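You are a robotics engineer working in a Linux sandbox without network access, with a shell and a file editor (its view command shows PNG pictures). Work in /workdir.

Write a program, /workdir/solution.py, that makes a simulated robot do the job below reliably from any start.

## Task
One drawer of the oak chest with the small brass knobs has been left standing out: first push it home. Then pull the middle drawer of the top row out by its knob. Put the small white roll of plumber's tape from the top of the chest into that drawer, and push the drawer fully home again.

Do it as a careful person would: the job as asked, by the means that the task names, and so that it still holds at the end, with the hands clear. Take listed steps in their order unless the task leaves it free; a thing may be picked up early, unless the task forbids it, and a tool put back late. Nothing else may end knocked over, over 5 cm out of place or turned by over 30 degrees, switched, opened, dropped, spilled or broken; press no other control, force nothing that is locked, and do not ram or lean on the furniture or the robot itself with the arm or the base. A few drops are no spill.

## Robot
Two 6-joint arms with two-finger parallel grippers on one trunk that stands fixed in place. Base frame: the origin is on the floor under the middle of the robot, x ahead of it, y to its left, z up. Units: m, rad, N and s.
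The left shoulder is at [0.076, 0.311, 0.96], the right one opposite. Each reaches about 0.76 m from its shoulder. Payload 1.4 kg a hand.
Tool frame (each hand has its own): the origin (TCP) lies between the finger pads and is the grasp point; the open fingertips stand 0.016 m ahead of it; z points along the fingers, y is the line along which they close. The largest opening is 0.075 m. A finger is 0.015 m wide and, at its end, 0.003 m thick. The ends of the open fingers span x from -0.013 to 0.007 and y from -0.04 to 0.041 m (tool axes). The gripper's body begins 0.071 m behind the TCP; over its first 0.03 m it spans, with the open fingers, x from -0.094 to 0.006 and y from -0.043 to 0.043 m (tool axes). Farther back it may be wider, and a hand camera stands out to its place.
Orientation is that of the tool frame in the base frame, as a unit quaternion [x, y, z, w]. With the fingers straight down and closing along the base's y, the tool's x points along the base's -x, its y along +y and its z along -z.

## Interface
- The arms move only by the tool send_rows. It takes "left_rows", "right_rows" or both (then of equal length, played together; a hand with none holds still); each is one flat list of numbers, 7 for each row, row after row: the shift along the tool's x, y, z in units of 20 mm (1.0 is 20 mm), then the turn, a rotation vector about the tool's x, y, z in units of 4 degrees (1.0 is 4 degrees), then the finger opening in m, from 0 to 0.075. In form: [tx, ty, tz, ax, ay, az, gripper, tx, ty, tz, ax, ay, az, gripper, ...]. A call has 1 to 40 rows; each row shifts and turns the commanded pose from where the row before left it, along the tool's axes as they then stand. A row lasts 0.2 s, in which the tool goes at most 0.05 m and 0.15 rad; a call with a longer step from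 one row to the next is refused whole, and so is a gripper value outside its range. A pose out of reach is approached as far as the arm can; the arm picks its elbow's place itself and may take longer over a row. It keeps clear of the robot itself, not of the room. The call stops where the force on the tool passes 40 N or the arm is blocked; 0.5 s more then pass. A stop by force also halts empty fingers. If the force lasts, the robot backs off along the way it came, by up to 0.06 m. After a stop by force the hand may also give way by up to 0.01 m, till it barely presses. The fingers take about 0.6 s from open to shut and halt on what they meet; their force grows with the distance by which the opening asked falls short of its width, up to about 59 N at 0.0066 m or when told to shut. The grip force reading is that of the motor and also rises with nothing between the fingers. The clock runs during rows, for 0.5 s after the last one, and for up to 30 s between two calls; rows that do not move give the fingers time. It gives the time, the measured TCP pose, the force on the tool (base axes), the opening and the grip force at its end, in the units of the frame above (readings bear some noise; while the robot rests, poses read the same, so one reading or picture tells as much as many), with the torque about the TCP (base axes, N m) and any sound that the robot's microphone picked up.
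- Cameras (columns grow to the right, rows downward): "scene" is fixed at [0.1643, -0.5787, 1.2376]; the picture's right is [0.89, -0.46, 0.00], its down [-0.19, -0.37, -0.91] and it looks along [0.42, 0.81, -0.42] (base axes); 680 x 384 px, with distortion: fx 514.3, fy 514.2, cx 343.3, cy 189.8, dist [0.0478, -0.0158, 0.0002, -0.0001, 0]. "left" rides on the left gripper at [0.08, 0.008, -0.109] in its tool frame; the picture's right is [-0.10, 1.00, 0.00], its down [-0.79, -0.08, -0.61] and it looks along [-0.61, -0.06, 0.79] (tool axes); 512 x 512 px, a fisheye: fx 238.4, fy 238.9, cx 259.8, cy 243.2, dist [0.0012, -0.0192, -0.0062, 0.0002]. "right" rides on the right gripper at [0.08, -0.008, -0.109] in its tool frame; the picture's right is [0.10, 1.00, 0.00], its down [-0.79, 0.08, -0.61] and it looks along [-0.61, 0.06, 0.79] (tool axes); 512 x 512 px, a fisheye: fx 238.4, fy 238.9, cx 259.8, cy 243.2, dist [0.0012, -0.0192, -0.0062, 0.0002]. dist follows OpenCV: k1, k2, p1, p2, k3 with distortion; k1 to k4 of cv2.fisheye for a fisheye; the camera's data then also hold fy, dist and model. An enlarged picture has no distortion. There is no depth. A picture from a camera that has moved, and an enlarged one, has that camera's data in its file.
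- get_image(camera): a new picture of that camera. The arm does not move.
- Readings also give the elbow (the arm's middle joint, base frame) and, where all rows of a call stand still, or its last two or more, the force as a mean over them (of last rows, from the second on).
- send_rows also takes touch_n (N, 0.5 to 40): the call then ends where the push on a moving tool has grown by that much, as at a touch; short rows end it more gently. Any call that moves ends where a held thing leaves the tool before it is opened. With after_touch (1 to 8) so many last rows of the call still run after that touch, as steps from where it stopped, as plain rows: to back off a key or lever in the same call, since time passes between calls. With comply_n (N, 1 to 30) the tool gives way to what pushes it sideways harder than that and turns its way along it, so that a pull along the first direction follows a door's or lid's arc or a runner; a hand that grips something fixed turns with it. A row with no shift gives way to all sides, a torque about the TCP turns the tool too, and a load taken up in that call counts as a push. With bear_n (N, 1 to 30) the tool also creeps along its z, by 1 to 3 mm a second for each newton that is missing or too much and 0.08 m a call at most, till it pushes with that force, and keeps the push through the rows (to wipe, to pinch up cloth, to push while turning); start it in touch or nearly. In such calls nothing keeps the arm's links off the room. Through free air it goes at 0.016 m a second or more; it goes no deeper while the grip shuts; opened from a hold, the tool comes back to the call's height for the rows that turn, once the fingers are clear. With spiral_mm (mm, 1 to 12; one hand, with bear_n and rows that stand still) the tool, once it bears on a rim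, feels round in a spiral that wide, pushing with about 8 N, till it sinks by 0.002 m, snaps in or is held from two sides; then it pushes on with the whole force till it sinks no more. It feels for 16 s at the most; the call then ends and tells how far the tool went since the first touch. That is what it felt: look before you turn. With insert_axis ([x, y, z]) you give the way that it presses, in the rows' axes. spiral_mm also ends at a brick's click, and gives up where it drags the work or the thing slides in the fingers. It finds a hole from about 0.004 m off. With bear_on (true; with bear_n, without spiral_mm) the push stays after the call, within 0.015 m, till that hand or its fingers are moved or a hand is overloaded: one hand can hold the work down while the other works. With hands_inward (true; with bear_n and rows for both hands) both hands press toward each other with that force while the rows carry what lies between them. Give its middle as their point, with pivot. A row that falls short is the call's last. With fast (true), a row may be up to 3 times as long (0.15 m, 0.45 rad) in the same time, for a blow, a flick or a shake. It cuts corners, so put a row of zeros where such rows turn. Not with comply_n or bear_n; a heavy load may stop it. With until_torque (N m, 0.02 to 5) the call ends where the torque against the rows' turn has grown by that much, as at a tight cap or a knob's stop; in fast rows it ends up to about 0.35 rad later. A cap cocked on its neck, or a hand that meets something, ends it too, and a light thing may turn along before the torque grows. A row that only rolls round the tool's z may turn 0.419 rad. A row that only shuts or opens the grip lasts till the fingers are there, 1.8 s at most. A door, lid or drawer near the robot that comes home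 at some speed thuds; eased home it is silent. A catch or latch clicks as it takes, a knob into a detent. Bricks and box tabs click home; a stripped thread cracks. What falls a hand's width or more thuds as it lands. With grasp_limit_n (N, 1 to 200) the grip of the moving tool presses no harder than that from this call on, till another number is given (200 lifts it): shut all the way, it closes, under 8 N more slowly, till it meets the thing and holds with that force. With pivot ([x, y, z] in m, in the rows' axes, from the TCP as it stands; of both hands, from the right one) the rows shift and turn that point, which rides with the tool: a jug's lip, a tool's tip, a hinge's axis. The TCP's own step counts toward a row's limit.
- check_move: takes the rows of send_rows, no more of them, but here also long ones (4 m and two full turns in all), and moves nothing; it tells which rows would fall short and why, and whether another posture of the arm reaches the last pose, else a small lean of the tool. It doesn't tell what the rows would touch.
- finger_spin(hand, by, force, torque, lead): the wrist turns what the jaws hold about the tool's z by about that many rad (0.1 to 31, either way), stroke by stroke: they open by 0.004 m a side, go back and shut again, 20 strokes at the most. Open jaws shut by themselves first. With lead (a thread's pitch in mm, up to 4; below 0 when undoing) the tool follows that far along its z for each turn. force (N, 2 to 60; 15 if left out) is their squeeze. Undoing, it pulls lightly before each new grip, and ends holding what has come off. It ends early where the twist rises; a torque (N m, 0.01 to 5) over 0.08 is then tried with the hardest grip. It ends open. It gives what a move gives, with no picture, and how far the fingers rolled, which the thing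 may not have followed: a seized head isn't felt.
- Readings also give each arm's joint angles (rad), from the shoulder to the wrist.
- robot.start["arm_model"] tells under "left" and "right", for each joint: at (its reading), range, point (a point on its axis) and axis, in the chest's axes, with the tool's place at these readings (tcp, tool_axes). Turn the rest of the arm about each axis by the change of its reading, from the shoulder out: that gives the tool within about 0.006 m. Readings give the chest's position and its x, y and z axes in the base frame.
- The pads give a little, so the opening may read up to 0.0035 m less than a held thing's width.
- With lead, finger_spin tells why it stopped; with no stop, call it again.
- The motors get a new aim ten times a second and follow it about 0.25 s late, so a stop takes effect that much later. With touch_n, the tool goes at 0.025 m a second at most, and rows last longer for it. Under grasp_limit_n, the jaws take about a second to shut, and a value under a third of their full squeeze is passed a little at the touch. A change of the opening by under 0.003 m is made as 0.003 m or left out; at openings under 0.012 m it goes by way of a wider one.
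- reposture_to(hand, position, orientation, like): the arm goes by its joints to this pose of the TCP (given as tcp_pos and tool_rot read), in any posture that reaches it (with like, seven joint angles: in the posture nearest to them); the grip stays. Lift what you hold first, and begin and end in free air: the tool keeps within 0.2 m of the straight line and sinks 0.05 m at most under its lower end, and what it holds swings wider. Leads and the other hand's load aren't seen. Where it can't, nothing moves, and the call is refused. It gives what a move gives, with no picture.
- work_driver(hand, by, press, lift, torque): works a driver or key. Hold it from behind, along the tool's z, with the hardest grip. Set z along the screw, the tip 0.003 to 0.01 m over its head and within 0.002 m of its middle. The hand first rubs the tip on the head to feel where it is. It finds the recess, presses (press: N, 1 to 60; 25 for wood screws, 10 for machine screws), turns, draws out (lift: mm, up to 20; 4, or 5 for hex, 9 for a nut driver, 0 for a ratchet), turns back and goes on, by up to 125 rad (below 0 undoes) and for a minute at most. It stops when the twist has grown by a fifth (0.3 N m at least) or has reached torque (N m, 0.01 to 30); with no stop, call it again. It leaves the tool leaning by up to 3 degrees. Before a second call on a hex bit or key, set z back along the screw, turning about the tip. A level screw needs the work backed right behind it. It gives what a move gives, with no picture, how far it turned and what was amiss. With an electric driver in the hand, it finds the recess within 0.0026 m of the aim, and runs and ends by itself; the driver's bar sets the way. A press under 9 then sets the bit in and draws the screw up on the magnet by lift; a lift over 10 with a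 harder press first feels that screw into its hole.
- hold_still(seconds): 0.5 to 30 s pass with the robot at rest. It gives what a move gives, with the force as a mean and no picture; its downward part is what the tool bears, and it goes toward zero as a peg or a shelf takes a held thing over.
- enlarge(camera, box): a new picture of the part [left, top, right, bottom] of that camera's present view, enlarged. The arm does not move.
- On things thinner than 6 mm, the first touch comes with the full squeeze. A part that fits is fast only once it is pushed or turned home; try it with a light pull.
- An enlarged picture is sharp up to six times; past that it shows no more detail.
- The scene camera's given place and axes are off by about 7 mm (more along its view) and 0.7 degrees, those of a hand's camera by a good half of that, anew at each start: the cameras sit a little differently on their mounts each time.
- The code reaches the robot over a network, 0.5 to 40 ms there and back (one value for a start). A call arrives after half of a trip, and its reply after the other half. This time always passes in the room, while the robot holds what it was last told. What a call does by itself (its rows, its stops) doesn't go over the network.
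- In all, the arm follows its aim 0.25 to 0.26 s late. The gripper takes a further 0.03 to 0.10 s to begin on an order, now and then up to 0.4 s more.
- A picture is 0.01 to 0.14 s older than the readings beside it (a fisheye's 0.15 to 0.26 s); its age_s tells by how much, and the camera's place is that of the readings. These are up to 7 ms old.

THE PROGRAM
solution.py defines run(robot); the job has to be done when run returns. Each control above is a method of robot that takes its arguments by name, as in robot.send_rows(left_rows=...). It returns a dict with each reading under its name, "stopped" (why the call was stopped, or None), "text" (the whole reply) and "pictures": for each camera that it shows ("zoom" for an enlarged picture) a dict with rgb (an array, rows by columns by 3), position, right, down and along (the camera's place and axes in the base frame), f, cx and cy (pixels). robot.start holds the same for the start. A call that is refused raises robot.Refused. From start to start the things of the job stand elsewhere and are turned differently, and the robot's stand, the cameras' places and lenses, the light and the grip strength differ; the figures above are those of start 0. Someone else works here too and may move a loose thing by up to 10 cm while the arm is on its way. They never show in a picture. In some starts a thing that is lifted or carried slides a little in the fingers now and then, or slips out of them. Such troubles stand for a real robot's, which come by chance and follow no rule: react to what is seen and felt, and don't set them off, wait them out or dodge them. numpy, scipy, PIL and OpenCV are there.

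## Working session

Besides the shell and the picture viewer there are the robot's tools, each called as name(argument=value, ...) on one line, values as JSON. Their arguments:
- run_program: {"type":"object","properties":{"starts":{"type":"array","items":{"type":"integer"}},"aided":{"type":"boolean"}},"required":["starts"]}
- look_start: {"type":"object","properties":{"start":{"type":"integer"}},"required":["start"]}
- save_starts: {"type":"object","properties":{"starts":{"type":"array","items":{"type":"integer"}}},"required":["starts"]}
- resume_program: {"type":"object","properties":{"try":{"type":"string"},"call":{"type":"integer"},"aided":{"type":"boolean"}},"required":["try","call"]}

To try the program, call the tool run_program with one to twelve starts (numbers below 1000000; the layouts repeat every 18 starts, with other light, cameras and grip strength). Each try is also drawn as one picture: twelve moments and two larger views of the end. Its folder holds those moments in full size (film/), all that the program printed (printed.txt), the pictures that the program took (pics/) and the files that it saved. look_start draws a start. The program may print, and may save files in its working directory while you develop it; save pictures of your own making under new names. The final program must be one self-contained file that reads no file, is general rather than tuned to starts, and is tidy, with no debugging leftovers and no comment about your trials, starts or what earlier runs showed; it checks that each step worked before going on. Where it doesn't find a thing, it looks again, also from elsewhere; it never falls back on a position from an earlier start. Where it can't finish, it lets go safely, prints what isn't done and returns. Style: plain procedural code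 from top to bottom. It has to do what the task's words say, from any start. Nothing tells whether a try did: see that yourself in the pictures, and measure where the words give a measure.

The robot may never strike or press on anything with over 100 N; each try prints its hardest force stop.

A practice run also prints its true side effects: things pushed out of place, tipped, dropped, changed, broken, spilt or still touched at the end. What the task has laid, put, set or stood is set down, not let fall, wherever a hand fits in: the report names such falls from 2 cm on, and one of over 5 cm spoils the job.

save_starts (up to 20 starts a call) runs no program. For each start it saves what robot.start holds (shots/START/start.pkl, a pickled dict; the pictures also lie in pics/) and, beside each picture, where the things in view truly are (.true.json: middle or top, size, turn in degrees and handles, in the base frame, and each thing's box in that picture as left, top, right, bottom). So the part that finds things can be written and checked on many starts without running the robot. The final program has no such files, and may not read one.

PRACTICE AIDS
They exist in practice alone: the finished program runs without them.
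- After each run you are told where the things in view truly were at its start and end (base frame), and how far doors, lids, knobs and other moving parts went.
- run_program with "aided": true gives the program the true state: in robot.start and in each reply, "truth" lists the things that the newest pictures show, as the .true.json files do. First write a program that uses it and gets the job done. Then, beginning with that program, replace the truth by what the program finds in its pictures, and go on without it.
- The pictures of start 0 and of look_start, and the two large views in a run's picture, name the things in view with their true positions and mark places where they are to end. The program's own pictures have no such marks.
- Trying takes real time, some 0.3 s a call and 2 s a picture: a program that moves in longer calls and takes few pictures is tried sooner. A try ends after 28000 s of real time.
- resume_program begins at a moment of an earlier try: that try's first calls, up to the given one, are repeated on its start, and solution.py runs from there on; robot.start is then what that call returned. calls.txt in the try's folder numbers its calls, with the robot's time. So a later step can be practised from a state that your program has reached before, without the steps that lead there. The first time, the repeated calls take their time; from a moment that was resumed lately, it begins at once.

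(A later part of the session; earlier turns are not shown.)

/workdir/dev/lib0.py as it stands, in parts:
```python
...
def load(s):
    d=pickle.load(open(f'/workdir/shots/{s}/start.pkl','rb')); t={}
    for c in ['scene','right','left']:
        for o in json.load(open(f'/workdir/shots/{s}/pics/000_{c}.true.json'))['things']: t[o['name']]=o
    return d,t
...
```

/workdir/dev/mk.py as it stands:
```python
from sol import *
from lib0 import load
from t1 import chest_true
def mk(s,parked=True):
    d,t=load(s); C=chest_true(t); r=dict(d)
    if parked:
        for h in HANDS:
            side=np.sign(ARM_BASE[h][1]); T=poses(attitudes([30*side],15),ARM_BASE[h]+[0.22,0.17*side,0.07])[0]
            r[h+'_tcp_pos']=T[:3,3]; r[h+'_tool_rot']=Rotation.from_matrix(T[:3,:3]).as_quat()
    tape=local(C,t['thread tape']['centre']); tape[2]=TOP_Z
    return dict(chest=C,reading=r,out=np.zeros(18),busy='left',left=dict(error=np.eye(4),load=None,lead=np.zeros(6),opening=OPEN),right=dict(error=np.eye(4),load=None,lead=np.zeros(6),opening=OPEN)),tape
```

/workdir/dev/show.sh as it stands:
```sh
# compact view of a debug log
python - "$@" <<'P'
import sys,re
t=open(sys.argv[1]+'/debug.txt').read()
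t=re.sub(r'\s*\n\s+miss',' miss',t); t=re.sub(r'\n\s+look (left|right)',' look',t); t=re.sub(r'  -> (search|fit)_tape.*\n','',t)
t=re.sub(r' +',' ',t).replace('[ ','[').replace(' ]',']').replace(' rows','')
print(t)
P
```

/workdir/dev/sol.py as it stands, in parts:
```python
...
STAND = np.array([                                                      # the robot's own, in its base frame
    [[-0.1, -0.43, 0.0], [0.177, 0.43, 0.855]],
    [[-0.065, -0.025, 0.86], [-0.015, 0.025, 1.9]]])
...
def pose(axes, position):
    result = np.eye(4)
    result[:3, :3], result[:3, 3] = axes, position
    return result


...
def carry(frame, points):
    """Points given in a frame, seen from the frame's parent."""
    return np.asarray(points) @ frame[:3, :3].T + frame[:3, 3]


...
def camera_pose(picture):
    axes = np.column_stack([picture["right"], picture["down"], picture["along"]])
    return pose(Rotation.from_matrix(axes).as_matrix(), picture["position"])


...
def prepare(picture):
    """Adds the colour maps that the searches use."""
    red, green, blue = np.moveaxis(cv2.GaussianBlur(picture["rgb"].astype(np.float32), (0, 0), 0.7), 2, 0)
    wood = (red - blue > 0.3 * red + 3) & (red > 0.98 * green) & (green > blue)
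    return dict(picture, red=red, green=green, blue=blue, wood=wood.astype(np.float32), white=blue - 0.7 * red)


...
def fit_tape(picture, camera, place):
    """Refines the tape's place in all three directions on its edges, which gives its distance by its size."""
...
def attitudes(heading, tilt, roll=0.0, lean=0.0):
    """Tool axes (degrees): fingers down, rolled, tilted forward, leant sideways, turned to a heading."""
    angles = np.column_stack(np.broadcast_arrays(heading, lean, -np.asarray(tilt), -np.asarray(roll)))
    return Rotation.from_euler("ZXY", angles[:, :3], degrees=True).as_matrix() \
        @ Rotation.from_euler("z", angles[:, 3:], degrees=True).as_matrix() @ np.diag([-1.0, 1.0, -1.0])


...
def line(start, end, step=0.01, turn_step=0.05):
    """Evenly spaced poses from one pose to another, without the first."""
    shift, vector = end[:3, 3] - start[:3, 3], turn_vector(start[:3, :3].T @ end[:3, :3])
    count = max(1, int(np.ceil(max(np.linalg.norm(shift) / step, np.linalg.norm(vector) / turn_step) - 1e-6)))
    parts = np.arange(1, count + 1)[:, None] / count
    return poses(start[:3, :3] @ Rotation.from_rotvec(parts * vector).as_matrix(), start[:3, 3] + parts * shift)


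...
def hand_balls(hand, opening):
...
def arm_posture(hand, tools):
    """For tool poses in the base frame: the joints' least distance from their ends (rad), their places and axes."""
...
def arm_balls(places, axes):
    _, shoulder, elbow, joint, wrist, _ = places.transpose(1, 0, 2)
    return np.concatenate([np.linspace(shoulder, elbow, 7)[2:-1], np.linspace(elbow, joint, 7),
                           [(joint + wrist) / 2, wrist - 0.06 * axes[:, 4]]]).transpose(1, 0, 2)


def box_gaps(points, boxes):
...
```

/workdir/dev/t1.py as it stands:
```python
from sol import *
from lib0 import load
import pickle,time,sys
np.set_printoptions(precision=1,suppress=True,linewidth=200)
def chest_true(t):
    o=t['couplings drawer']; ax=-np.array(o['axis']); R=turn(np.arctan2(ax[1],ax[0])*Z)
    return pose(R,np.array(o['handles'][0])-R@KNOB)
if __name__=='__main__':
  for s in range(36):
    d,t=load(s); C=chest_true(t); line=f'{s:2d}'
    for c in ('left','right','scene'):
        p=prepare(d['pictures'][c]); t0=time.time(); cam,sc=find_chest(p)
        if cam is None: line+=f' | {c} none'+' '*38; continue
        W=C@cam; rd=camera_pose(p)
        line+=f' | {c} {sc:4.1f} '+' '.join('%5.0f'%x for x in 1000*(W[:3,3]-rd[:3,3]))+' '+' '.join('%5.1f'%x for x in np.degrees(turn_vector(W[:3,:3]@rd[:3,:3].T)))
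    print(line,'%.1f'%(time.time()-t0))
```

```bash
cd /workdir; sh dev/show.sh runs/013_start7 | sed 's/ F\[[^]]*\]//; s/hand out of reach, approached as far as the arm can//' | head -32| cut -c1-260; grep -B12 -A14 "105.7 134.4" runs/013_start12/debug.txt | cut -c1-150; ls runs/013_start12/pics | grep zoom
```

```text
start elb 0.12 cou 0.0 TAPE [182.5 -75. 866.] tilt 0
== travel left <[-124.6 195.6 1033.3] h-13 t18 r1>
 #1 3.1 l 6 <[-124.1 196.2 1033.7] h-13 t18 r0> w75.1 miss [0.5 0.6 0.4 -0. 0.7 -0.2] slack 0.26
 #2 get_image elb 0.12 cou 0.0 TAPE [182.5 -75. 866.] tilt 0 look labels 12 used [0.1 -0.1 0.1 0. 0. 0.1]
== travel right <[-271. -77.4 948.7] h20 t50 r0>
 #3 8.0 r 17 <[-278.4 -77.8 944.1] h20 t50 r0> w75.1 miss [-7.4 -0.4 -4.6 0. 0.2 0.] slack 0.51
 #4 9.1 r 1 <[-267.4 -76.8 951.7] h20 t51 r0> w75.1 miss [3.6 0.6 3. 0.3 -0.7 0.2] slack 0.48
 #5 10.2 r 1 <[-269.5 -76.1 950.7] h20 t50 r-0> w75.1 miss [1.5 1.3 1.9 0.1 -0.3 0.] slack 0.48
 #6 get_image elb 0.12 cou 0.0 TAPE [182.5 -75. 866.] tilt 0 look labels 15 used [2.3 -10.6 -5.7 -1.7 0.6 -0.8]
 -> find_open_drawer 0
== push_home 0
 -> plan_push left <[-134.8 285.5 784.8] h-30 t70 r0> <[-14.8 285.5 784.8] h-30 t70 r0>
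== travel right <[-786.9 -475.1 1023.6] h-78 t12 r-1>
 #7 16.4 r 23 <[-773.8 -484.7 1025.8] h-78 t12 r0> w75.1 miss [13.1 -9.6 2.2 -0.3 -0.9 0.4] slack 0.26
 #8 17.8 r 2 <[-786.9 -476.3 1024.9] h-79 t11 r-1> w75.1 miss [-0. -1.2 1.3 0.4 0.1 -0.2] slack 0.25
== travel left <[-171.1 285.5 813.1] h-30 t70 r0>
 #9 20.2 l 10 <[-162. 288. 838.2] h-33 t57 r4> w0.0 ["left : row 9 (row 9: the arm would meet the robot's body; short by 0.012 m and 0.105 rad)"] miss [9.1 2.5 25.1 10.3 9.6 -2.1] slack 0.24
 #10 21.8 l 3 <[-171.9 286.4 810.9] h-31 t69 r0> w0.0 miss [-0.8 0.9 -2.2 0.5 0.3 -0.7] slack 0.06
 #11 get_image elb 0.12 cou 0.0 TAPE [182.5 -75. 866.] tilt 0 look labels 10 used [0.1 -5.6 -0. -2.3 1.3 -1.2]
 #12 23.9 l 4 <[-138.7 286.9 786.4] h-30 t71 r0> w0.0 miss [4.1 1.4 1.6 -0. -0.8 -0.2] slack 0.12
 #13 25.9 l 5 <[-110.4 280.2 778.2] h-29 t69 r-3> w0.0 miss [-7.6 -5.4 -6.6 -2.2 2.3 0.9] slack 0.22
 #14 28.2 l 7 <[-71. 279.7 777.8] h-29 t69 r-3> w0.0 miss [-8.2 -5.9 -7.1 -1.7 2.7 0.5] slack 0.29
 #15 30.5 l 7 <[-29.7 280.3 778.5] h-30 t68 r-2> w0.0 miss [-6.9 -5.2 -6.4 -1.4 2.6 -0.2] slack 0.34
 #16 32.3 l 4 <[-27.8 281.5 778.6] h-30 t69 r-2> w0.0 miss [-5. -4. -6.2 -1.2 1.8 -0.4] slack 0.33
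 #17 34.0 l 4 <[-24.7 282.9 781.9] h-30 t70 r-1> w0.0 miss [-1.9 -2.6 -3. -0.8 0.7 -0.2] slack 0.33
 #18 36.6 l 8 <[-20.9 283.6 783.8] h-30 t70 r-1> w0.0 miss [-2.2 -1.9 -1. -0.4 0.4 -0.3] slack 0.34
 #19 38.9 l 7 <[-15.1 285.2 786.7] h-30 t70 r0> w0.0 miss [-0.2 -0.3 1.9 0. -0.3 -0.2] slack 0.35
 #20 41.2 l 7 <[-13.1 285.4 786.2] h-30 t70 r-0> w0.0 miss [-4.1 -0.1 1.4 -0.2 0. -0.2] slack 0.35
 #21 43.0 l 4 <[-58.1 300.1 798.1] h-29 t73 r7> w0.0 miss [25. 14.7 11.9 4.6 -6.3 1.4] slack 0.28
 #22 44.3 l 2 <[-81.1 286.9 788.1] h-30 t70 r1> w0.0 miss [2.1 1.5 1.9 0.7 -0.5 -0.1] slack 0.24
 #23 get_image elb -0.0 cou 0.0 TAPE [182.5 -75. 866.] tilt 0 look labels 12 used [-2.1 0. 0.1 -0.7 0.1 -0.2]
 -> measure_drawer 0.0000
  #46 get_image  elb -0.0 cou 0.1876 TAPE [110.4 131.  866. ] tilt 0
     look left labels 2 used [-3.5  1.1 -0.8 -0.1 -0.  -0. ]
  #47 enlarge  elb -0.0 cou 0.1876 TAPE [110.4 131.  866. ] tilt 0
  -> search_tape [112. 131. 860.] 0.99997634
  -> fit_tape [110.2 131.6 860.5] 0.7624
  -> sight_tape [110.2 131.6 860.5]
  #48 84.3 l 8 rows <[ 91.9 134.1 937.9] h99 t40 r-38> w74.9 F[-7.1  2.7 -0.8]  
        miss [ 1.6 -1.   0.8  0.1  0.2  0.1] slack 0.03
  #49 get_image  elb -0.0 cou 0.1876 TAPE [110.4 131.  866. ] tilt 0
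     look left labels 0 UNUSED [0. 0. 0. 0. 0. 0.]
  #50 enlarge  elb -0.0 cou 0.1876 TAPE [110.4 131.  866. ] tilt 0
  -> search_tape [110.2 137.6 860.5] 0.99939996
  -> fit_tape [105.7 134.4 869. ] 0.5756
  -> sight_tape [105.7 134.4 869. ]
  #51 86.5 l 3 rows <[ 91.9 134.5 936. ] h99 t40 r-38> w0.0 F[-1.8  0.7  0.2]  
  #52 88.2 l 4 rows <[ 95.7 134.7 901.5] h99 t40 r-38> w0.0 F[ 1.9 -0.3  1.4]  
        miss [ 0.1 -1.5 -4.1 -0.1  0.5 -0.1] slack 0.10
  #53 89.3 l 1 rows <[ 94.6 137.3 896. ] h99 t39 r-38> w0.0 F[-0.3  0.6 -1.1]  
        miss [-0.9  1.1 -9.6  0.2  0.7 -0.1] slack 0.11
  #54 90.5 l 1 rows <[ 94.6 136.2 900.6] h99 t39 r-38> w0.0 F[ 6.1 -1.  -1.6]  
        miss [-1.  -0.  -5.   0.   0.6  0.3] slack 0.11
  #55 91.6 l 1 rows <[ 97.1 136.2 908.9] h99 t41 r-39> w0.0 F[ 2.7 -0.2 -0.9]  
        miss [ 1.5  0.1  3.3 -0.2 -0.5 -0.1] slack 0.11
  #56 93.3 l 4 rows <[ 95.2 134.6 887. ] h99 t40 r-39> w0.0 F[-3.1 -0.1  1.3]  
        miss [-0.3 -1.6  1.4 -0.1 -0.2 -0.1] slack 0.15
  #57 94.5 l 1 rows <[ 95.9 137.3 886.6] h99 t40 r-39> w0.0 F[-8.1  0.6 -1.7]  
        miss [ 0.4  1.2  0.9 -0.  -0.1  0. ] slack 0.15
  #58 97.2 l 9 rows <[ 29.1 130.4 887.3] h100 t41 r-39> w0.0 F[ 6.  -1.1 -0.1]  
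060_zoom.json
060_zoom.png
063_zoom.json
063_zoom.png
081_zoom.json
081_zoom.png
085_zoom.json
085_zoom.png
```

View /workdir/runs/013_start7/film.png

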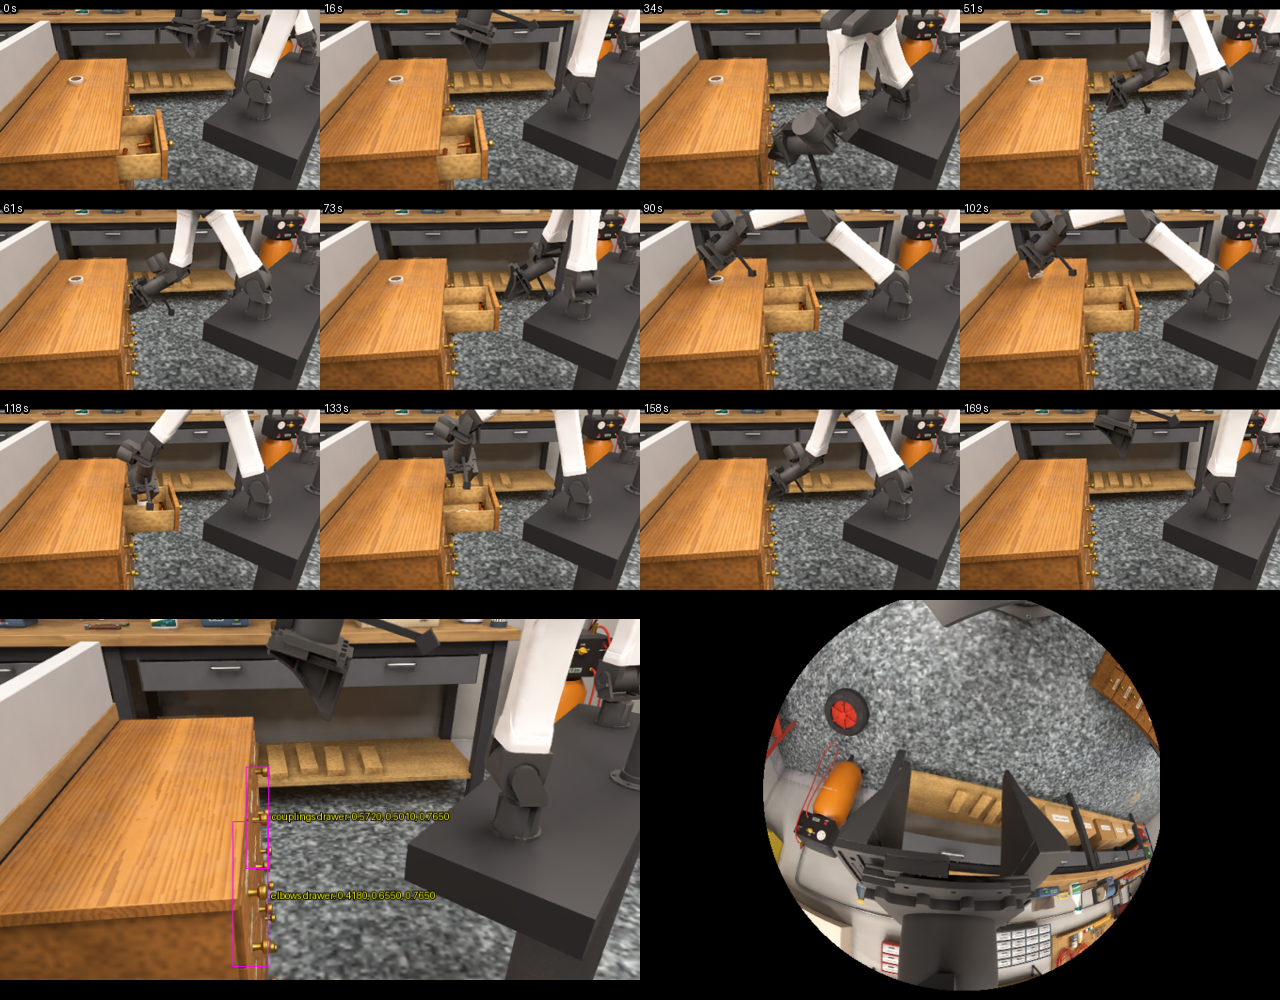

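```bash
cd /workdir/dev && cat > t20.py <<'EOF'
from mk import *
np.set_printoptions(precision=3,suppress=True,linewidth=250)
job,tape=mk(7)
a=pose(attitudes([-13],18)[0],[-.1246,.1956,1.033]); b=pose(attitudes([-30],70)[0],[-.171,.2855,.813])
for T in line(a,b,0.03,0.11)[5:]:
    t=job['chest']@T; sl,pl,ax=arm_posture('left',t[None]); hb=hand_balls('left',0.0); P=carry(t,hb[:,:3]); g=box_gaps(P,STAND)-hb[:,3]; i=g.argmin()
    A=arm_balls(pl,ax)[0]; ga=box_gaps(A,STAND)-0.036
    print('slack %.2f'%sl[0],'hand %.0f'%(1000*g[i]),hb[i],P[i],'arm %.0f'%(1000*ga.min()),ga.argmin(),A[ga.argmin()],'joint',pl[0,3],'sh-joint %.3f'%np.linalg.norm(pl[0,3]-pl[0,1]))
EOF
python t20.py; python - <<'EOF'
import cv2,numpy as np,glob
fs=sorted(glob.glob('/workdir/runs/013_start12/pics/*zoom.png'))+sorted(glob.glob('/workdir/runs/013_start6/pics/*zoom.png'))+sorted(glob.glob('/workdir/runs/013_start1/pics/*zoom.png'))+sorted(glob.glob('/workdir/runs/013_start7/pics/*zoom.png'))
im=[cv2.resize(cv2.imread(f),(300,300)) for f in fs]
cv2.imwrite('/tmp/z.png',np.vstack([np.hstack(im[i:i+4]) for i in (0,4,8)]))
EOF
```

```text
slack 0.29 hand 27 [ 0.085  0.008 -0.118  0.016] [0.068 0.455 0.89 ] arm 148 0 [0.055 0.282 1.039] joint [0.095 0.423 1.081] sh-joint 0.162
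slack 0.19 hand 17 [ 0.085  0.008 -0.118  0.016] [0.057 0.463 0.851] arm 126 11 [0.08  0.446 1.016] joint [0.077 0.425 1.047] sh-joint 0.137
slack 0.13 hand 20 [-0.003 -0.034 -0.079  0.011] [0.129 0.453 0.875] arm 92 11 [0.06  0.45  0.981] joint [0.06  0.432 1.013] sh-joint 0.124
slack 0.01 hand 16 [-0.003 -0.034 -0.079  0.011] [0.113 0.457 0.843] arm 59 11 [0.04  0.459 0.946] joint [0.042 0.446 0.98 ] sh-joint 0.129
```

View /tmp/z.png

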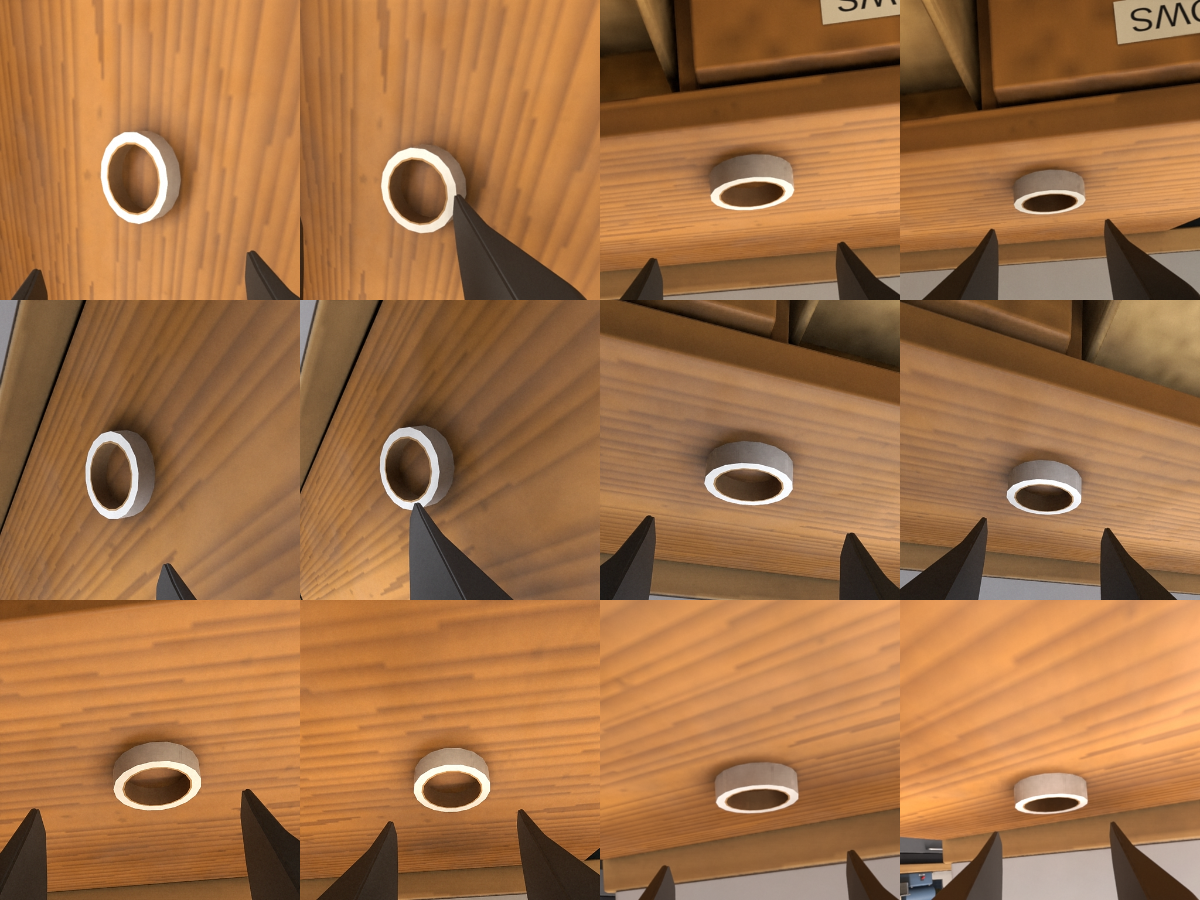

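```bash
cd /workdir/dev && cat > t21.py <<'EOF'
from sol import *
import pickle,glob,json,sys,re
from PIL import Image
np.set_printoptions(precision=1,suppress=True,linewidth=250)
def pic(f):
    d=json.load(open(f[:-4]+'.json')); d['rgb']=np.array(Image.open(f).convert('RGB')); return prepare(d)
def cases(run):
    L={l[0]:l for l in pickle.load(open(run+'/looks.pkl','rb'))}; t=open(run+'/debug.txt').read()
    ms=re.findall(r'#(\d+) enlarge(.*)\n.*search_tape \[(.*?)\] (\S+)\n(?:.*fit_tape \[(.*?)\] (\S+))?',t)
    allf=sorted(glob.glob(run+'/pics/*.png')); zs=[f for f in allf if 'zoom' in f]
    for m,f in zip(ms,zs):
        if not m[4]: continue
        n,h,c=L[int(m[0])-1][:3]; w=[g for g in allf if g<f and h in g][-1]; p=pic(w); z=pic(f)
        tr=re.search(r'TAPE \[(.*?)\]',m[1])
        yield f,z,c@np.linalg.inv(camera_pose(p))@camera_pose(z),np.array(m[2].split(),float)/1000,np.array(m[4].split(),float),float(m[5]),np.array(tr.group(1).split(),float)-[0,0,6] if tr else 0
if __name__=='__main__':
  for run in sys.argv[1:]:
    for f,z,c,s,old,sc,tr in cases(run):
        a,s1=fit_tape(z,c,s); b,s2=fit_tape(z,c,a)
        print(f[8:],'search',1000*s-tr,'old',old-tr,'%.2f'%sc,'fit',1000*a-tr,'%.2f'%s1,'again',1000*b-tr,'%.2f'%s2, z['rgb'].shape)
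EOF
python t21.py ../runs/013_start* ../runs/011_start1[13]
```

```text
013_start0/pics/056_zoom.png search [2.3 1.  0. ] old [0.4 1.3 0.9] 0.80 fit [0.4 1.3 0.9] 0.80 again [0.4 1.3 0.9] 0.80 (512, 512, 3)
013_start0/pics/062_zoom.png search [ 3.4 -1.7  0.9] old [ 3.1 -0.1  1.5] 0.84 fit [ 3.1 -0.1  1.5] 0.84 again [ 3.1 -0.1  1.5] 0.84 (512, 512, 3)
013_start0/pics/080_zoom.png search [-1.7 -1.   0. ] old [ 1.  0. -1.] 0.87 fit [ 1.  0. -1.] 0.87 again [ 1.  0. -1.] 0.87 (512, 512, 3)
013_start0/pics/084_zoom.png search [-2.  0. -1.] old [ 2.  -0.3 -2. ] 0.90 fit [ 2.  -0.3 -2. ] 0.90 again [ 2.  -0.3 -2. ] 0.90 (512, 512, 3)
013_start1/pics/117_zoom.png search [-0.6 -1.   0. ] old [ 0.6  0.3 -0.6] 0.78 fit [ 0.6  0.3 -0.6] 0.78 again [ 0.6  0.3 -0.6] 0.78 (512, 512, 3)
013_start1/pics/120_zoom.png search [-5.4  0.3 -0.6] old [ 1.9  0.3 -5.2] 0.83 fit [ 1.9  0.3 -5.2] 0.83 again [ 1.9  0.3 -5.2] 0.85 (512, 512, 3)
013_start10/pics/076_zoom.png search [-6.8 -4.   0. ] old [-0.5 -2.  -2.3] 0.87 fit [-0.5 -2.  -2.3] 0.87 again [ 0.7 -1.7 -2.9] 0.87 (512, 512, 3)
013_start10/pics/079_zoom.png search [-0.5 -5.  -2.3] old [ 1.8 -5.  -3.3] 0.91 fit [ 1.8 -5.  -3.3] 0.91 again [ 1.8 -5.  -3.3] 0.91 (512, 512, 3)
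013_start12/pics/060_zoom.png search [1.6 0.  0. ] old [-0.2  0.6  0.5] 0.76 fit [-0.2  0.6  0.5] 0.76 again [-0.8  0.3  1.1] 0.76 (512, 512, 3)
013_start12/pics/063_zoom.png search [-0.2  6.6  0.5] old [-4.7  3.4  9. ] 0.58 fit [-4.7  3.4  9. ] 0.58 again [-5.3  3.1  9.9] 0.68 (512, 512, 3)
013_start12/pics/081_zoom.png search [-1.4  2.   0. ] old [ 1.2  0.7 -1.3] 0.90 fit [ 1.2  0.7 -1.3] 0.90 again [ 1.2  0.7 -1.3] 0.90 (512, 512, 3)
013_start12/pics/085_zoom.png search [-1.8  0.7 -1.3] old [ 2.5  0.4 -2.3] 0.94 fit [ 2.5  0.4 -2.3] 0.94 again [ 2.5  0.4 -2.3] 0.94 (512, 512, 3)
013_start6/pics/045_zoom.png search [2.2 3.  0. ] old [1.3 0.8 2.2] 0.83 fit [1.3 0.8 2.2] 0.83 again [1.3 0.8 2.2] 0.84 (512, 512, 3)
013_start6/pics/048_zoom.png search [ 4.3 -5.2  2.2] old [ 3.9 -6.6  4.3] 0.79 fit [ 3.9 -6.6  4.3] 0.79 again [ 3.9 -6.6  4.3] 0.79 (512, 512, 3)
013_start6/pics/066_zoom.png search [ 0.2 -1.   0. ] old [-0.2  0.3 -0.3] 0.82 fit [-0.2  0.3 -0.3] 0.82 again [-0.2  0.3 -0.3] 0.82 (512, 512, 3)
013_start6/pics/069_zoom.png search [-0.2 -2.7 -0.3] old [ 0.9 -1.7 -0.7] 0.88 fit [ 0.9 -1.7 -0.7] 0.88 again [ 0.9 -1.7 -0.7] 0.88 (512, 512, 3)
013_start7/pics/058_zoom.png search [4.  1.2 0. ] old [2.6 0.9 0.7] 0.94 fit [2.6 0.9 0.7] 0.94 again [2.6 0.9 0.7] 0.94 (512, 512, 3)
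013_start7/pics/065_zoom.png search [ 8.6 -5.1  0.7] old [ 3.2 -1.4  2.4] 0.95 fit [ 3.2 -1.4  2.4] 0.95 again [ 3.2 -1.4  2.4] 0.95 (512, 512, 3)
011_start11/pics/052_zoom.png search [0.5 1.  0. ] old [0.6 1.3 0.3] 0.89 fit [0.6 1.3 0.3] 0.89 again [0.6 1.3 0.3] 0.89 (512, 512, 3)
011_start11/pics/058_zoom.png search [ 0.6 -1.7  0.3] old [ 2.7 -2.4 -0.1] 0.87 fit [ 2.7 -2.4 -0.1] 0.87 again [ 3.  -2.4 -0.4] 0.87 (512, 512, 3)
011_start11/pics/077_zoom.png search [-2.5 -1.   0. ] old [ 0.2 -0.3 -1. ] 0.88 fit [ 0.2 -0.3 -1. ] 0.88 again [ 0.2 -0.3 -1. ] 0.88 (512, 512, 3)
011_start11/pics/083_zoom.png search [ 0.2 -0.3 -1. ] old [ 1.4 -0.3 -1.3] 0.92 fit [ 1.4 -0.3 -1.3] 0.92 again [ 1.4 -0.3 -1.3] 0.92 (512, 512, 3)
011_start13/pics/045_zoom.png search [ 5.6 -1.   0. ] old [ 6.  -1.3  0.6] 0.77 fit [ 6.  -1.3  0.6] 0.77 again [ 6.  -1.3  0.6] 0.77 (512, 512, 3)
011_start13/pics/054_zoom.png search [4.6 4.  0. ] old [3.9 3.7 0.4] 0.86 fit [3.9 3.7 0.4] 0.86 again [3.9 3.7 0.4] 0.86 (512, 512, 3)
011_start13/pics/061_zoom.png search [6.9 0.7 0.4] old [4.6 2.7 1.7] 0.87 fit [4.6 2.7 1.7] 0.87 again [4.6 2.7 1.7] 0.88 (512, 512, 3)
011_start13/pics/082_zoom.png search [ 0.6 -1.   0. ] old [ 0.1 -0.3 -0.4] 0.86 fit [ 0.1 -0.3 -0.4] 0.86 again [ 0.1 -0.3 -0.4] 0.86 (512, 512, 3)
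011_start13/pics/089_zoom.png search [ 0.1 -0.3 -0.4] old [ 2.1  2.  -1.4] 0.89 fit [ 2.1  2.  -1.4] 0.89 again [ 2.1  2.  -1.4] 0.89 (512, 512, 3)
```

```bash
cd /workdir && wc -l src/*.py && cat src/a_head.py src/b_geom.py
```

```text
   64 src/a_head.py
  103 src/b_geom.py
  161 src/c_chest.py
   80 src/d_things.py
  226 src/e_plan.py
  178 src/f_move.py
  167 src/g_drawers.py
  221 src/h_tape.py
 1200 total
"""Shut the open drawer of the oak chest, then put the roll of tape away in the middle top drawer.

The hands' cameras place each hand against the grid of drawer labels. Every reach is chosen among
many hand poses by how well a model of the arm clears a model of the chest and of the robot.
"""
import itertools

import cv2
import numpy as np
from scipy.ndimage import map_coordinates
from scipy.sparse.csgraph import dijkstra
from scipy.spatial.transform import Rotation

X, Y, Z = np.eye(3)
HANDS = ("left", "right")
OPEN, KNOB_OPENING, TAPE_OPENING = 0.075, 0.05, 0.06
TAPE_GRIP = 25
HOVER = 0.035

# The chest's frame: the origin is on the floor under the face of the middle column of drawers,
# x runs into the chest, y to the left as seen from the front, z up.
COLUMN_PITCH, ROW_PITCH = 0.217, 0.11
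DRAWERS = [(row, column) for row in range(6) for column in (1, 0, -1)]
MIDDLE = DRAWERS.index((0, 0))
DRAWER_AT = np.array([[0.0, column * COLUMN_PITCH, -row * ROW_PITCH] for row, column in DRAWERS])
LABEL_Z, LABEL_HALF = 0.806, (0.0425, 0.011)
KNOB, KNOB_WIDTH = np.array([-0.024, 0.0, 0.768]), 0.024
TRAVEL, WIDE_OPEN = 0.2, 0.19
FLOOR_Z, TOP_Z = 0.736, 0.86
TOP_FRONT, TOP_BACK, TOP_HALF_WIDTH = 0.007, 0.295, 0.337
TAPE_RADIUS, HOLE_RADIUS, TAPE_HEIGHT = 0.026, 0.019, 0.013

# Boxes, each as its lowest and highest corner.
FURNITURE = np.array([
    [[0.014, -0.33, 0.0], [0.3, 0.33, 0.725]],                          # the case under the top row
    [[0.014, 0.1, 0.725], [0.3, 0.33, 0.842]],                          # and beside the middle drawer
    [[0.014, -0.33, 0.725], [0.3, -0.1, 0.842]],
    [[-0.03, -0.33, 0.0], [0.014, 0.33, 0.6]],                          # the lower drawers' knobs
    [[TOP_FRONT, -TOP_HALF_WIDTH, 0.835], [0.3, TOP_HALF_WIDTH, TOP_Z]],
    [[TOP_BACK, -2.0, 0.0], [1.0, 2.0, 0.9]],                           # the bench behind it
    [[0.31, -0.45, 0.9], [0.4, 2.0, 1.03]]])                            # and its back board
DRAWER_FRONT = np.array([
    [[0.0, -0.105, 0.725], [0.016, 0.105, 0.832]],
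    [[-0.03, -0.012, 0.756], [0.0, 0.012, 0.78]]])                      # the knob
DRAWER_BODY = np.array([
    [[0.014, 0.094, 0.73], [0.26, 0.1, 0.818]],
    [[0.014, -0.1, 0.73], [0.26, -0.094, 0.818]],
    [[0.014, -0.1, 0.73], [0.02, 0.1, 0.818]],
    [[0.02, -0.1, 0.73], [0.06, 0.1, 0.767]]])                          # fittings that the front hides
STAND = np.array([                                                      # the robot's own, in its base frame
    [[-0.1, -0.43, 0.0], [0.177, 0.43, 0.855]],
    [[-0.065, -0.025, 0.86], [-0.015, 0.025, 1.9]]])

ARM_BASE = {"left": np.array([0.06, 0.3, 0.96]), "right": np.array([0.06, -0.3, 0.96])}
SHOULDER_OFFSET, UPPER_ARM, FOREARM, FOREARM_BEND, WRIST_LINK = 0.02, 0.264, 0.2523, 0.24, 0.0736
WRIST_IN_TOOL = np.array([-0.044, 0.0, -0.1665])
FRICTION_LAG = np.array([0.0035, 0.003, 0.0075, 0.006, 0.0055, 0.005])   # rad, for each joint
FRICTION_LAG_BY_REACH = np.array([0, 0.018, 0, 0, 0, 0])
FINGER_PAD = np.array([-0.004, 0.0, 0.0])
FINGERTIP = np.array([0.0, 0.0, 0.016])
FINGER_CORNER = np.array([0.007, 0.0, 0.016])                           # the lowest point of a tilted hand
FINGER_FRONT = np.array([-0.006, 0.0, 0.016])                          # and its foremost
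FINGER_OUTLINE = np.array([[0.007, 0.012, -0.021], [0.007, 0.0074, -0.011], [0.007, 0.0022, 0.016],
                           FINGER_CORNER, [-0.005, 0.0, 0.016], [-0.03, 0.0, -0.016]])


# ---------------------------------------------------------------- geometry and cameras

def turn(vector):
    return cv2.Rodrigues(np.asarray(vector, float))[0]


def turn_vector(matrix):
    return Rotation.from_matrix(matrix).as_rotvec()


def pose(axes, position):
    result = np.eye(4)
    result[:3, :3], result[:3, 3] = axes, position
    return result


def shifted(frame, shift):
    return pose(frame[:3, :3], frame[:3, 3] + shift)


def carry(frame, points):
    """Points given in a frame, seen from the frame's parent."""
    return np.asarray(points) @ frame[:3, :3].T + frame[:3, 3]


def local(frame, points):
    return (np.asarray(points) - frame[:3, 3]) @ frame[:3, :3]


def unit(vectors):
    return vectors / (np.linalg.norm(vectors, axis=-1, keepdims=True) + 1e-12)


def camera_pose(picture):
    axes = np.column_stack([picture["right"], picture["down"], picture["along"]])
    return pose(Rotation.from_matrix(axes).as_matrix(), picture["position"])


def lens_factor(picture, square):
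    """Radial distortion, as a function of the squared angle (fisheye) or squared radius."""
    model, k = picture.get("model"), picture.get("dist")
    if model == "fisheye":
        return 1 + square * (k[0] + square * (k[1] + square * (k[2] + square * k[3])))
    if k is not None:
        square = np.minimum(square, 1.5)
        return 1 + square * (k[0] + square * (k[1] + square * k[4]))
    return np.ones_like(square)


def project(picture, camera, points):
    seen = local(camera, points)
    radius = np.hypot(seen[..., 0], seen[..., 1]) + 1e-12
    angle = np.minimum(np.arctan2(radius, seen[..., 2]), 1.5)
    spread = angle if picture.get("model") == "fisheye" else np.tan(angle)
    scale = spread * lens_factor(picture, spread ** 2) / radius
    focal = np.array([picture["f"], picture.get("fy", picture["f"])])
    return seen[..., :2] * scale[..., None] * focal + [picture["cx"], picture["cy"]]


def rays(picture, pixels):
    """Unit directions of pixels, in the camera's axes."""
    focal = np.array([picture["f"], picture.get("fy", picture["f"])])
    flat = (np.asarray(pixels, float) - [picture["cx"], picture["cy"]]) / focal
    spread = radius = np.linalg.norm(flat, axis=-1, keepdims=True)
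    for _ in range(10):
        spread = radius / lens_factor(picture, np.minimum(spread ** 2, 2.2))
    angle = spread if picture.get("model") == "fisheye" else np.arctan(spread)
    return np.concatenate([unit(flat) * np.sin(angle), np.cos(angle)], axis=-1)


def sample(image, pixels):
    return map_coordinates(image, [pixels[..., 1], pixels[..., 0]], order=1, cval=0.0)


def in_view(picture, pixels, margin=3):
    height, width = picture["rgb"].shape[:2]
    inside = np.all((pixels > margin) & (pixels < [width - 1 - margin, height - 1 - margin]), axis=-1)
    if picture.get("model") == "fisheye":
        inside &= np.linalg.norm(pixels - [picture["cx"], picture["cy"]], axis=-1) < width / 2 - 2 - margin
    return inside


def robust_fit(misfit, prior, count, scale, rounds=4):
    """Gauss-Newton from zero; misfits much over the scale count little, the prior's always count."""
    values = np.zeros(count)
    for _ in range(rounds):
        errors = misfit(values)
        weights = 1 / (scale * np.sqrt(1 + (errors / scale) ** 2))
        here = np.r_[errors * weights, prior(values)]
        slopes = np.column_stack([(np.r_[misfit(values + step) * weights, prior(values + step)] - here) / 1e-5
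                                  for step in 1e-5 * np.eye(count)])
        values = values - np.linalg.lstsq(slopes, here, rcond=None)[0]
    return values


def nudged(frame, values):
    return pose(turn(values[3:6]) @ frame[:3, :3], frame[:3, 3] + values[:3])


def pose_miss(frame, expected, spread):
    return np.r_[frame[:3, 3] - expected[:3, 3], turn_vector(frame[:3, :3] @ expected[:3, :3].T)] / spread
```

```bash
cd /workdir && cat src/c_chest.py
```

```text
# ---------------------------------------------------------------- seeing the chest

def prepare(picture):
    """Adds the colour maps that the searches use."""
    red, green, blue = np.moveaxis(cv2.GaussianBlur(picture["rgb"].astype(np.float32), (0, 0), 0.7), 2, 0)
    wood = (red - blue > 0.3 * red + 3) & (red > 0.98 * green) & (green > blue)
    return dict(picture, red=red, green=green, blue=blue, wood=wood.astype(np.float32), white=blue - 0.7 * red)


def white_spots(picture):
    """Middles of the pale patches that have wood all round them."""
    wood, blue = picture["wood"], picture["blue"]
    nearby = cv2.GaussianBlur(wood, (0, 0), 8)
    wood_blue = cv2.GaussianBlur(blue * wood, (0, 0), 8) / (nearby + 1e-4)
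    pale = ((blue > 1.5 * wood_blue + 12) & (nearby > 0.005)).astype(np.uint8)
    pale = cv2.morphologyEx(pale, cv2.MORPH_CLOSE, np.ones((3, 3), np.uint8))
    count, numbers, boxes, _ = cv2.connectedComponentsWithStats(pale)
    spots = []
    for number in range(1, count):
        left, top, width, height, area = boxes[number]
        if not 12 <= area <= 12000:
            continue
        window = np.s_[max(top - 4, 0):top + height + 4, max(left - 4, 0):left + width + 4]
        patch = (numbers[window] == number).astype(np.uint8)
        cv2.fillConvexPoly(patch, cv2.convexHull(cv2.findNonZero(patch)), 1)
        rim = cv2.dilate(patch, np.ones((7, 7), np.uint8)) > cv2.dilate(patch, np.ones((3, 3), np.uint8))
        if rim.any() and wood[window][rim].mean() > 0.8:
            rows, columns = np.nonzero(patch)
            spots.append([columns.mean() + window[1].start, rows.mean() + window[0].start, len(rows)])
    spots.sort(key=lambda spot: -spot[2])
    return np.array(spots[:40]).reshape(-1, 3)[:, :2]


def label_middles(out):
    return DRAWER_AT + LABEL_Z * Z - np.outer(out, X)


def label_outline():
    """Points on a label's edge, from its middle, and the inward direction at each."""
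    half_y, half_z = LABEL_HALF
    points = [[0, along * half_y, side * half_z] for side in (1, -1) for along in (-0.8, -0.4, 0.4, 0.8)]
    points += [[0, side * half_y, along * half_z] for side in (1, -1) for along in (-0.5, 0, 0.5)]
    return np.array(points), np.array([-Z] * 4 + [Z] * 4 + [-Y] * 3 + [Y] * 3)


def find_edges(picture, camera, points, inward, along, reach):
    """Looks across each edge point for the step from wood to white: its pixel, normal and strength."""
    pixels = project(picture, camera, points)
    tangent = unit(project(picture, camera, points + 1e-4 * along) - pixels)
    normals = tangent[..., ::-1] * [1, -1]
    normals *= np.sign(np.sum(normals * (project(picture, camera, points + 1e-4 * inward) - pixels), -1))[..., None]
    steps = np.arange(-reach - 1.5, reach + 1.6, 0.5)
    profile = sample(picture["white"], pixels[..., None, :] + steps[:, None] * normals[..., None, :])
    rise = profile[..., 4:] - profile[..., :-4]
    best = rise[..., 1:-1].argmax(-1)[..., None] + 1
    before, peak, after = (np.take_along_axis(rise, best + k, -1)[..., 0] for k in (-1, 0, 1))
    offset = steps[2:-2][best[..., 0]] + 0.25 * np.clip((after - before) / (2 * peak - before - after + 1e-6), -1, 1)
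    edges = pixels + offset[..., None] * normals
    good = in_view(picture, edges) & (peak >= before) & (peak >= after)
    good &= sample(picture["wood"], edges - 2.5 * normals) > 0.5
    good &= sample(picture["blue"], edges + 1.5 * normals) > sample(picture["blue"], edges - 2 * normals) + 10
    return edges, normals, np.where(good, peak, 0.0)


def label_edges(picture, camera, out, reach):
    outline, inward = label_outline()
    points = label_middles(out)[:, None] + outline
    edges, normals, strength = find_edges(picture, camera, points, inward, np.cross(inward, X), reach)
    return edges, normals, strength > 8, np.sum((edges - project(picture, camera, points)) * normals, -1)


def label_support(picture, camera, out):
    """For each drawer, the share of its label's outline that the picture shows in the expected place."""
    _, _, found, offset = label_edges(picture, camera, out, 2.5)
    return np.mean(found & (np.abs(offset) < 1.3), axis=1)


def match_spots(directions, camera, out, gate):
    """Pairs labels with spots that lie within the gate (rad) of them; also scores the pairing."""
    apart = np.linalg.norm(unit(local(camera, label_middles(out)))[:, None] - directions, axis=2)
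    nearest = apart.argmin(1)
    labels = np.flatnonzero((apart.min(1) < gate) & (apart.argmin(0)[nearest] == np.arange(len(DRAWERS))))
    return labels, nearest[labels], np.sum(1 - 0.5 * apart.min(1)[labels] / gate)


def fit_spots(directions, camera, out, expected, spread):
    for gate in (0.04, 0.03, 0.02):
        labels, spots, _ = match_spots(directions, camera, out, gate)
        middles = label_middles(out)[labels]
        camera = nudged(camera, robust_fit(
            lambda v: (unit(local(nudged(camera, v), middles)) - directions[spots]).ravel(),
            lambda v: pose_miss(nudged(camera, v), expected, spread), 6, 0.005, rounds=3))
    return camera


def fit_labels(picture, camera, out, expected, spread, loose=None):
    """Refines the camera's pose on the labels' edges, and how far the loose drawer stands out."""
    outline, _ = label_outline()
    sliding = np.arange(len(DRAWERS)) == loose
    for reach in (4, 2.5, 2.5):
        edges, normals, found, _ = label_edges(picture, camera, out, reach)
        found &= found.mean(1, keepdims=True) > 0.4

        def misfit(v):
            points = label_middles(out + v[6] * sliding)[:, None] + outline
            return np.sum((project(picture, nudged(camera, v), points[found]) - edges[found]) * normals[found], -1) + v[7]

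        values = robust_fit(misfit, lambda v: np.r_[pose_miss(nudged(camera, v), expected, spread),
                                                    v[6] / 0.01, v[7] / 0.3], 8, 0.5)
        camera, out = nudged(camera, values), out + values[6] * sliding
    return camera, out


def guess_cameras(directions, read):
    """Camera poses in the chest's frame, from three spots taken as neighbouring labels."""
    level = directions @ read[:3, :3].T
    usable = np.flatnonzero(directions[:, 2] > 0.3)
    flat = directions[:, :2] / directions[:, 2:]
    for a in usable:
        apart = np.linalg.norm(level - level[a], axis=1)
        sideways = level @ unit(np.cross(Z, level[a]))
        order = [i for i in usable[np.argsort(apart[usable])] if i != a]
        below = [i for i in order if level[i, 2] < level[a, 2] and abs(sideways[i]) < 0.35 * apart[i]][:2]
        beside = [i for i in order if abs(sideways[i]) > 0.08][:7]
        for b, c in itertools.product(below, beside):
            corners = np.array([0 * Z, -ROW_PITCH * Z, np.sign(sideways[c]) * COLUMN_PITCH * Y])
            _, turns, shifts = cv2.solveP3P(corners, flat[[a, b, c]], np.eye(3), None, cv2.SOLVEPNP_AP3P)
            for vector, shift in zip(turns, shifts):
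                if not np.isfinite(vector).all() or not np.isfinite(shift).all():
                    continue
                camera = np.linalg.inv(pose(turn(vector), shift.ravel()))
                row = np.round((camera[2, 3] + LABEL_Z - read[2, 3]) / ROW_PITCH)
                if 0 <= row <= 4 and camera[0, 3] < 0 and camera[2, :3] @ read[2, :3] > np.cos(0.2):
                    for column in (-1, 0, 1):
                        yield shifted(camera, [0, column * COLUMN_PITCH, LABEL_Z - row * ROW_PITCH])


def find_chest(picture):
    """The camera's pose in the chest's frame and its score, from a picture that shows all three columns."""
    read, shut = camera_pose(picture), np.zeros(len(DRAWERS))
    directions = rays(picture, white_spots(picture))
    guesses = sorted(guess_cameras(directions, read), key=lambda c: -match_spots(directions, c, shut, 0.03)[2])
    best, tried = (None, 0.0), []
    for camera in guesses[:60]:
        if len(tried) == 10 or any(np.linalg.norm(camera[:3, 3] - place) < 0.03 for place in tried):
            continue
        tried.append(camera[:3, 3])
        yaw = turn_vector(camera[:3, :3] @ read[:3, :3].T)[2]
        expected = pose(turn(yaw * Z) @ read[:3, :3], [camera[0, 3], camera[1, 3], read[2, 3]])
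        spread = np.array([1, 1, 0.008, 0.05, 0.05, 1])
        camera = fit_spots(directions, camera, shut, expected, spread)
        camera, _ = fit_labels(picture, camera, shut, expected, spread)
        support = label_support(picture, camera, shut)
        clear = (support > 0.55).reshape(6, 3)
        upright = abs(camera[2, 3] - read[2, 3]) < 0.035 and camera[2, :3] @ read[2, :3] > np.cos(0.17)
        score = support[support > 0.55].sum()
        if upright and clear.any(0).all() and clear.sum() >= 7 and score > best[1]:
            best = camera, score
    return best
```

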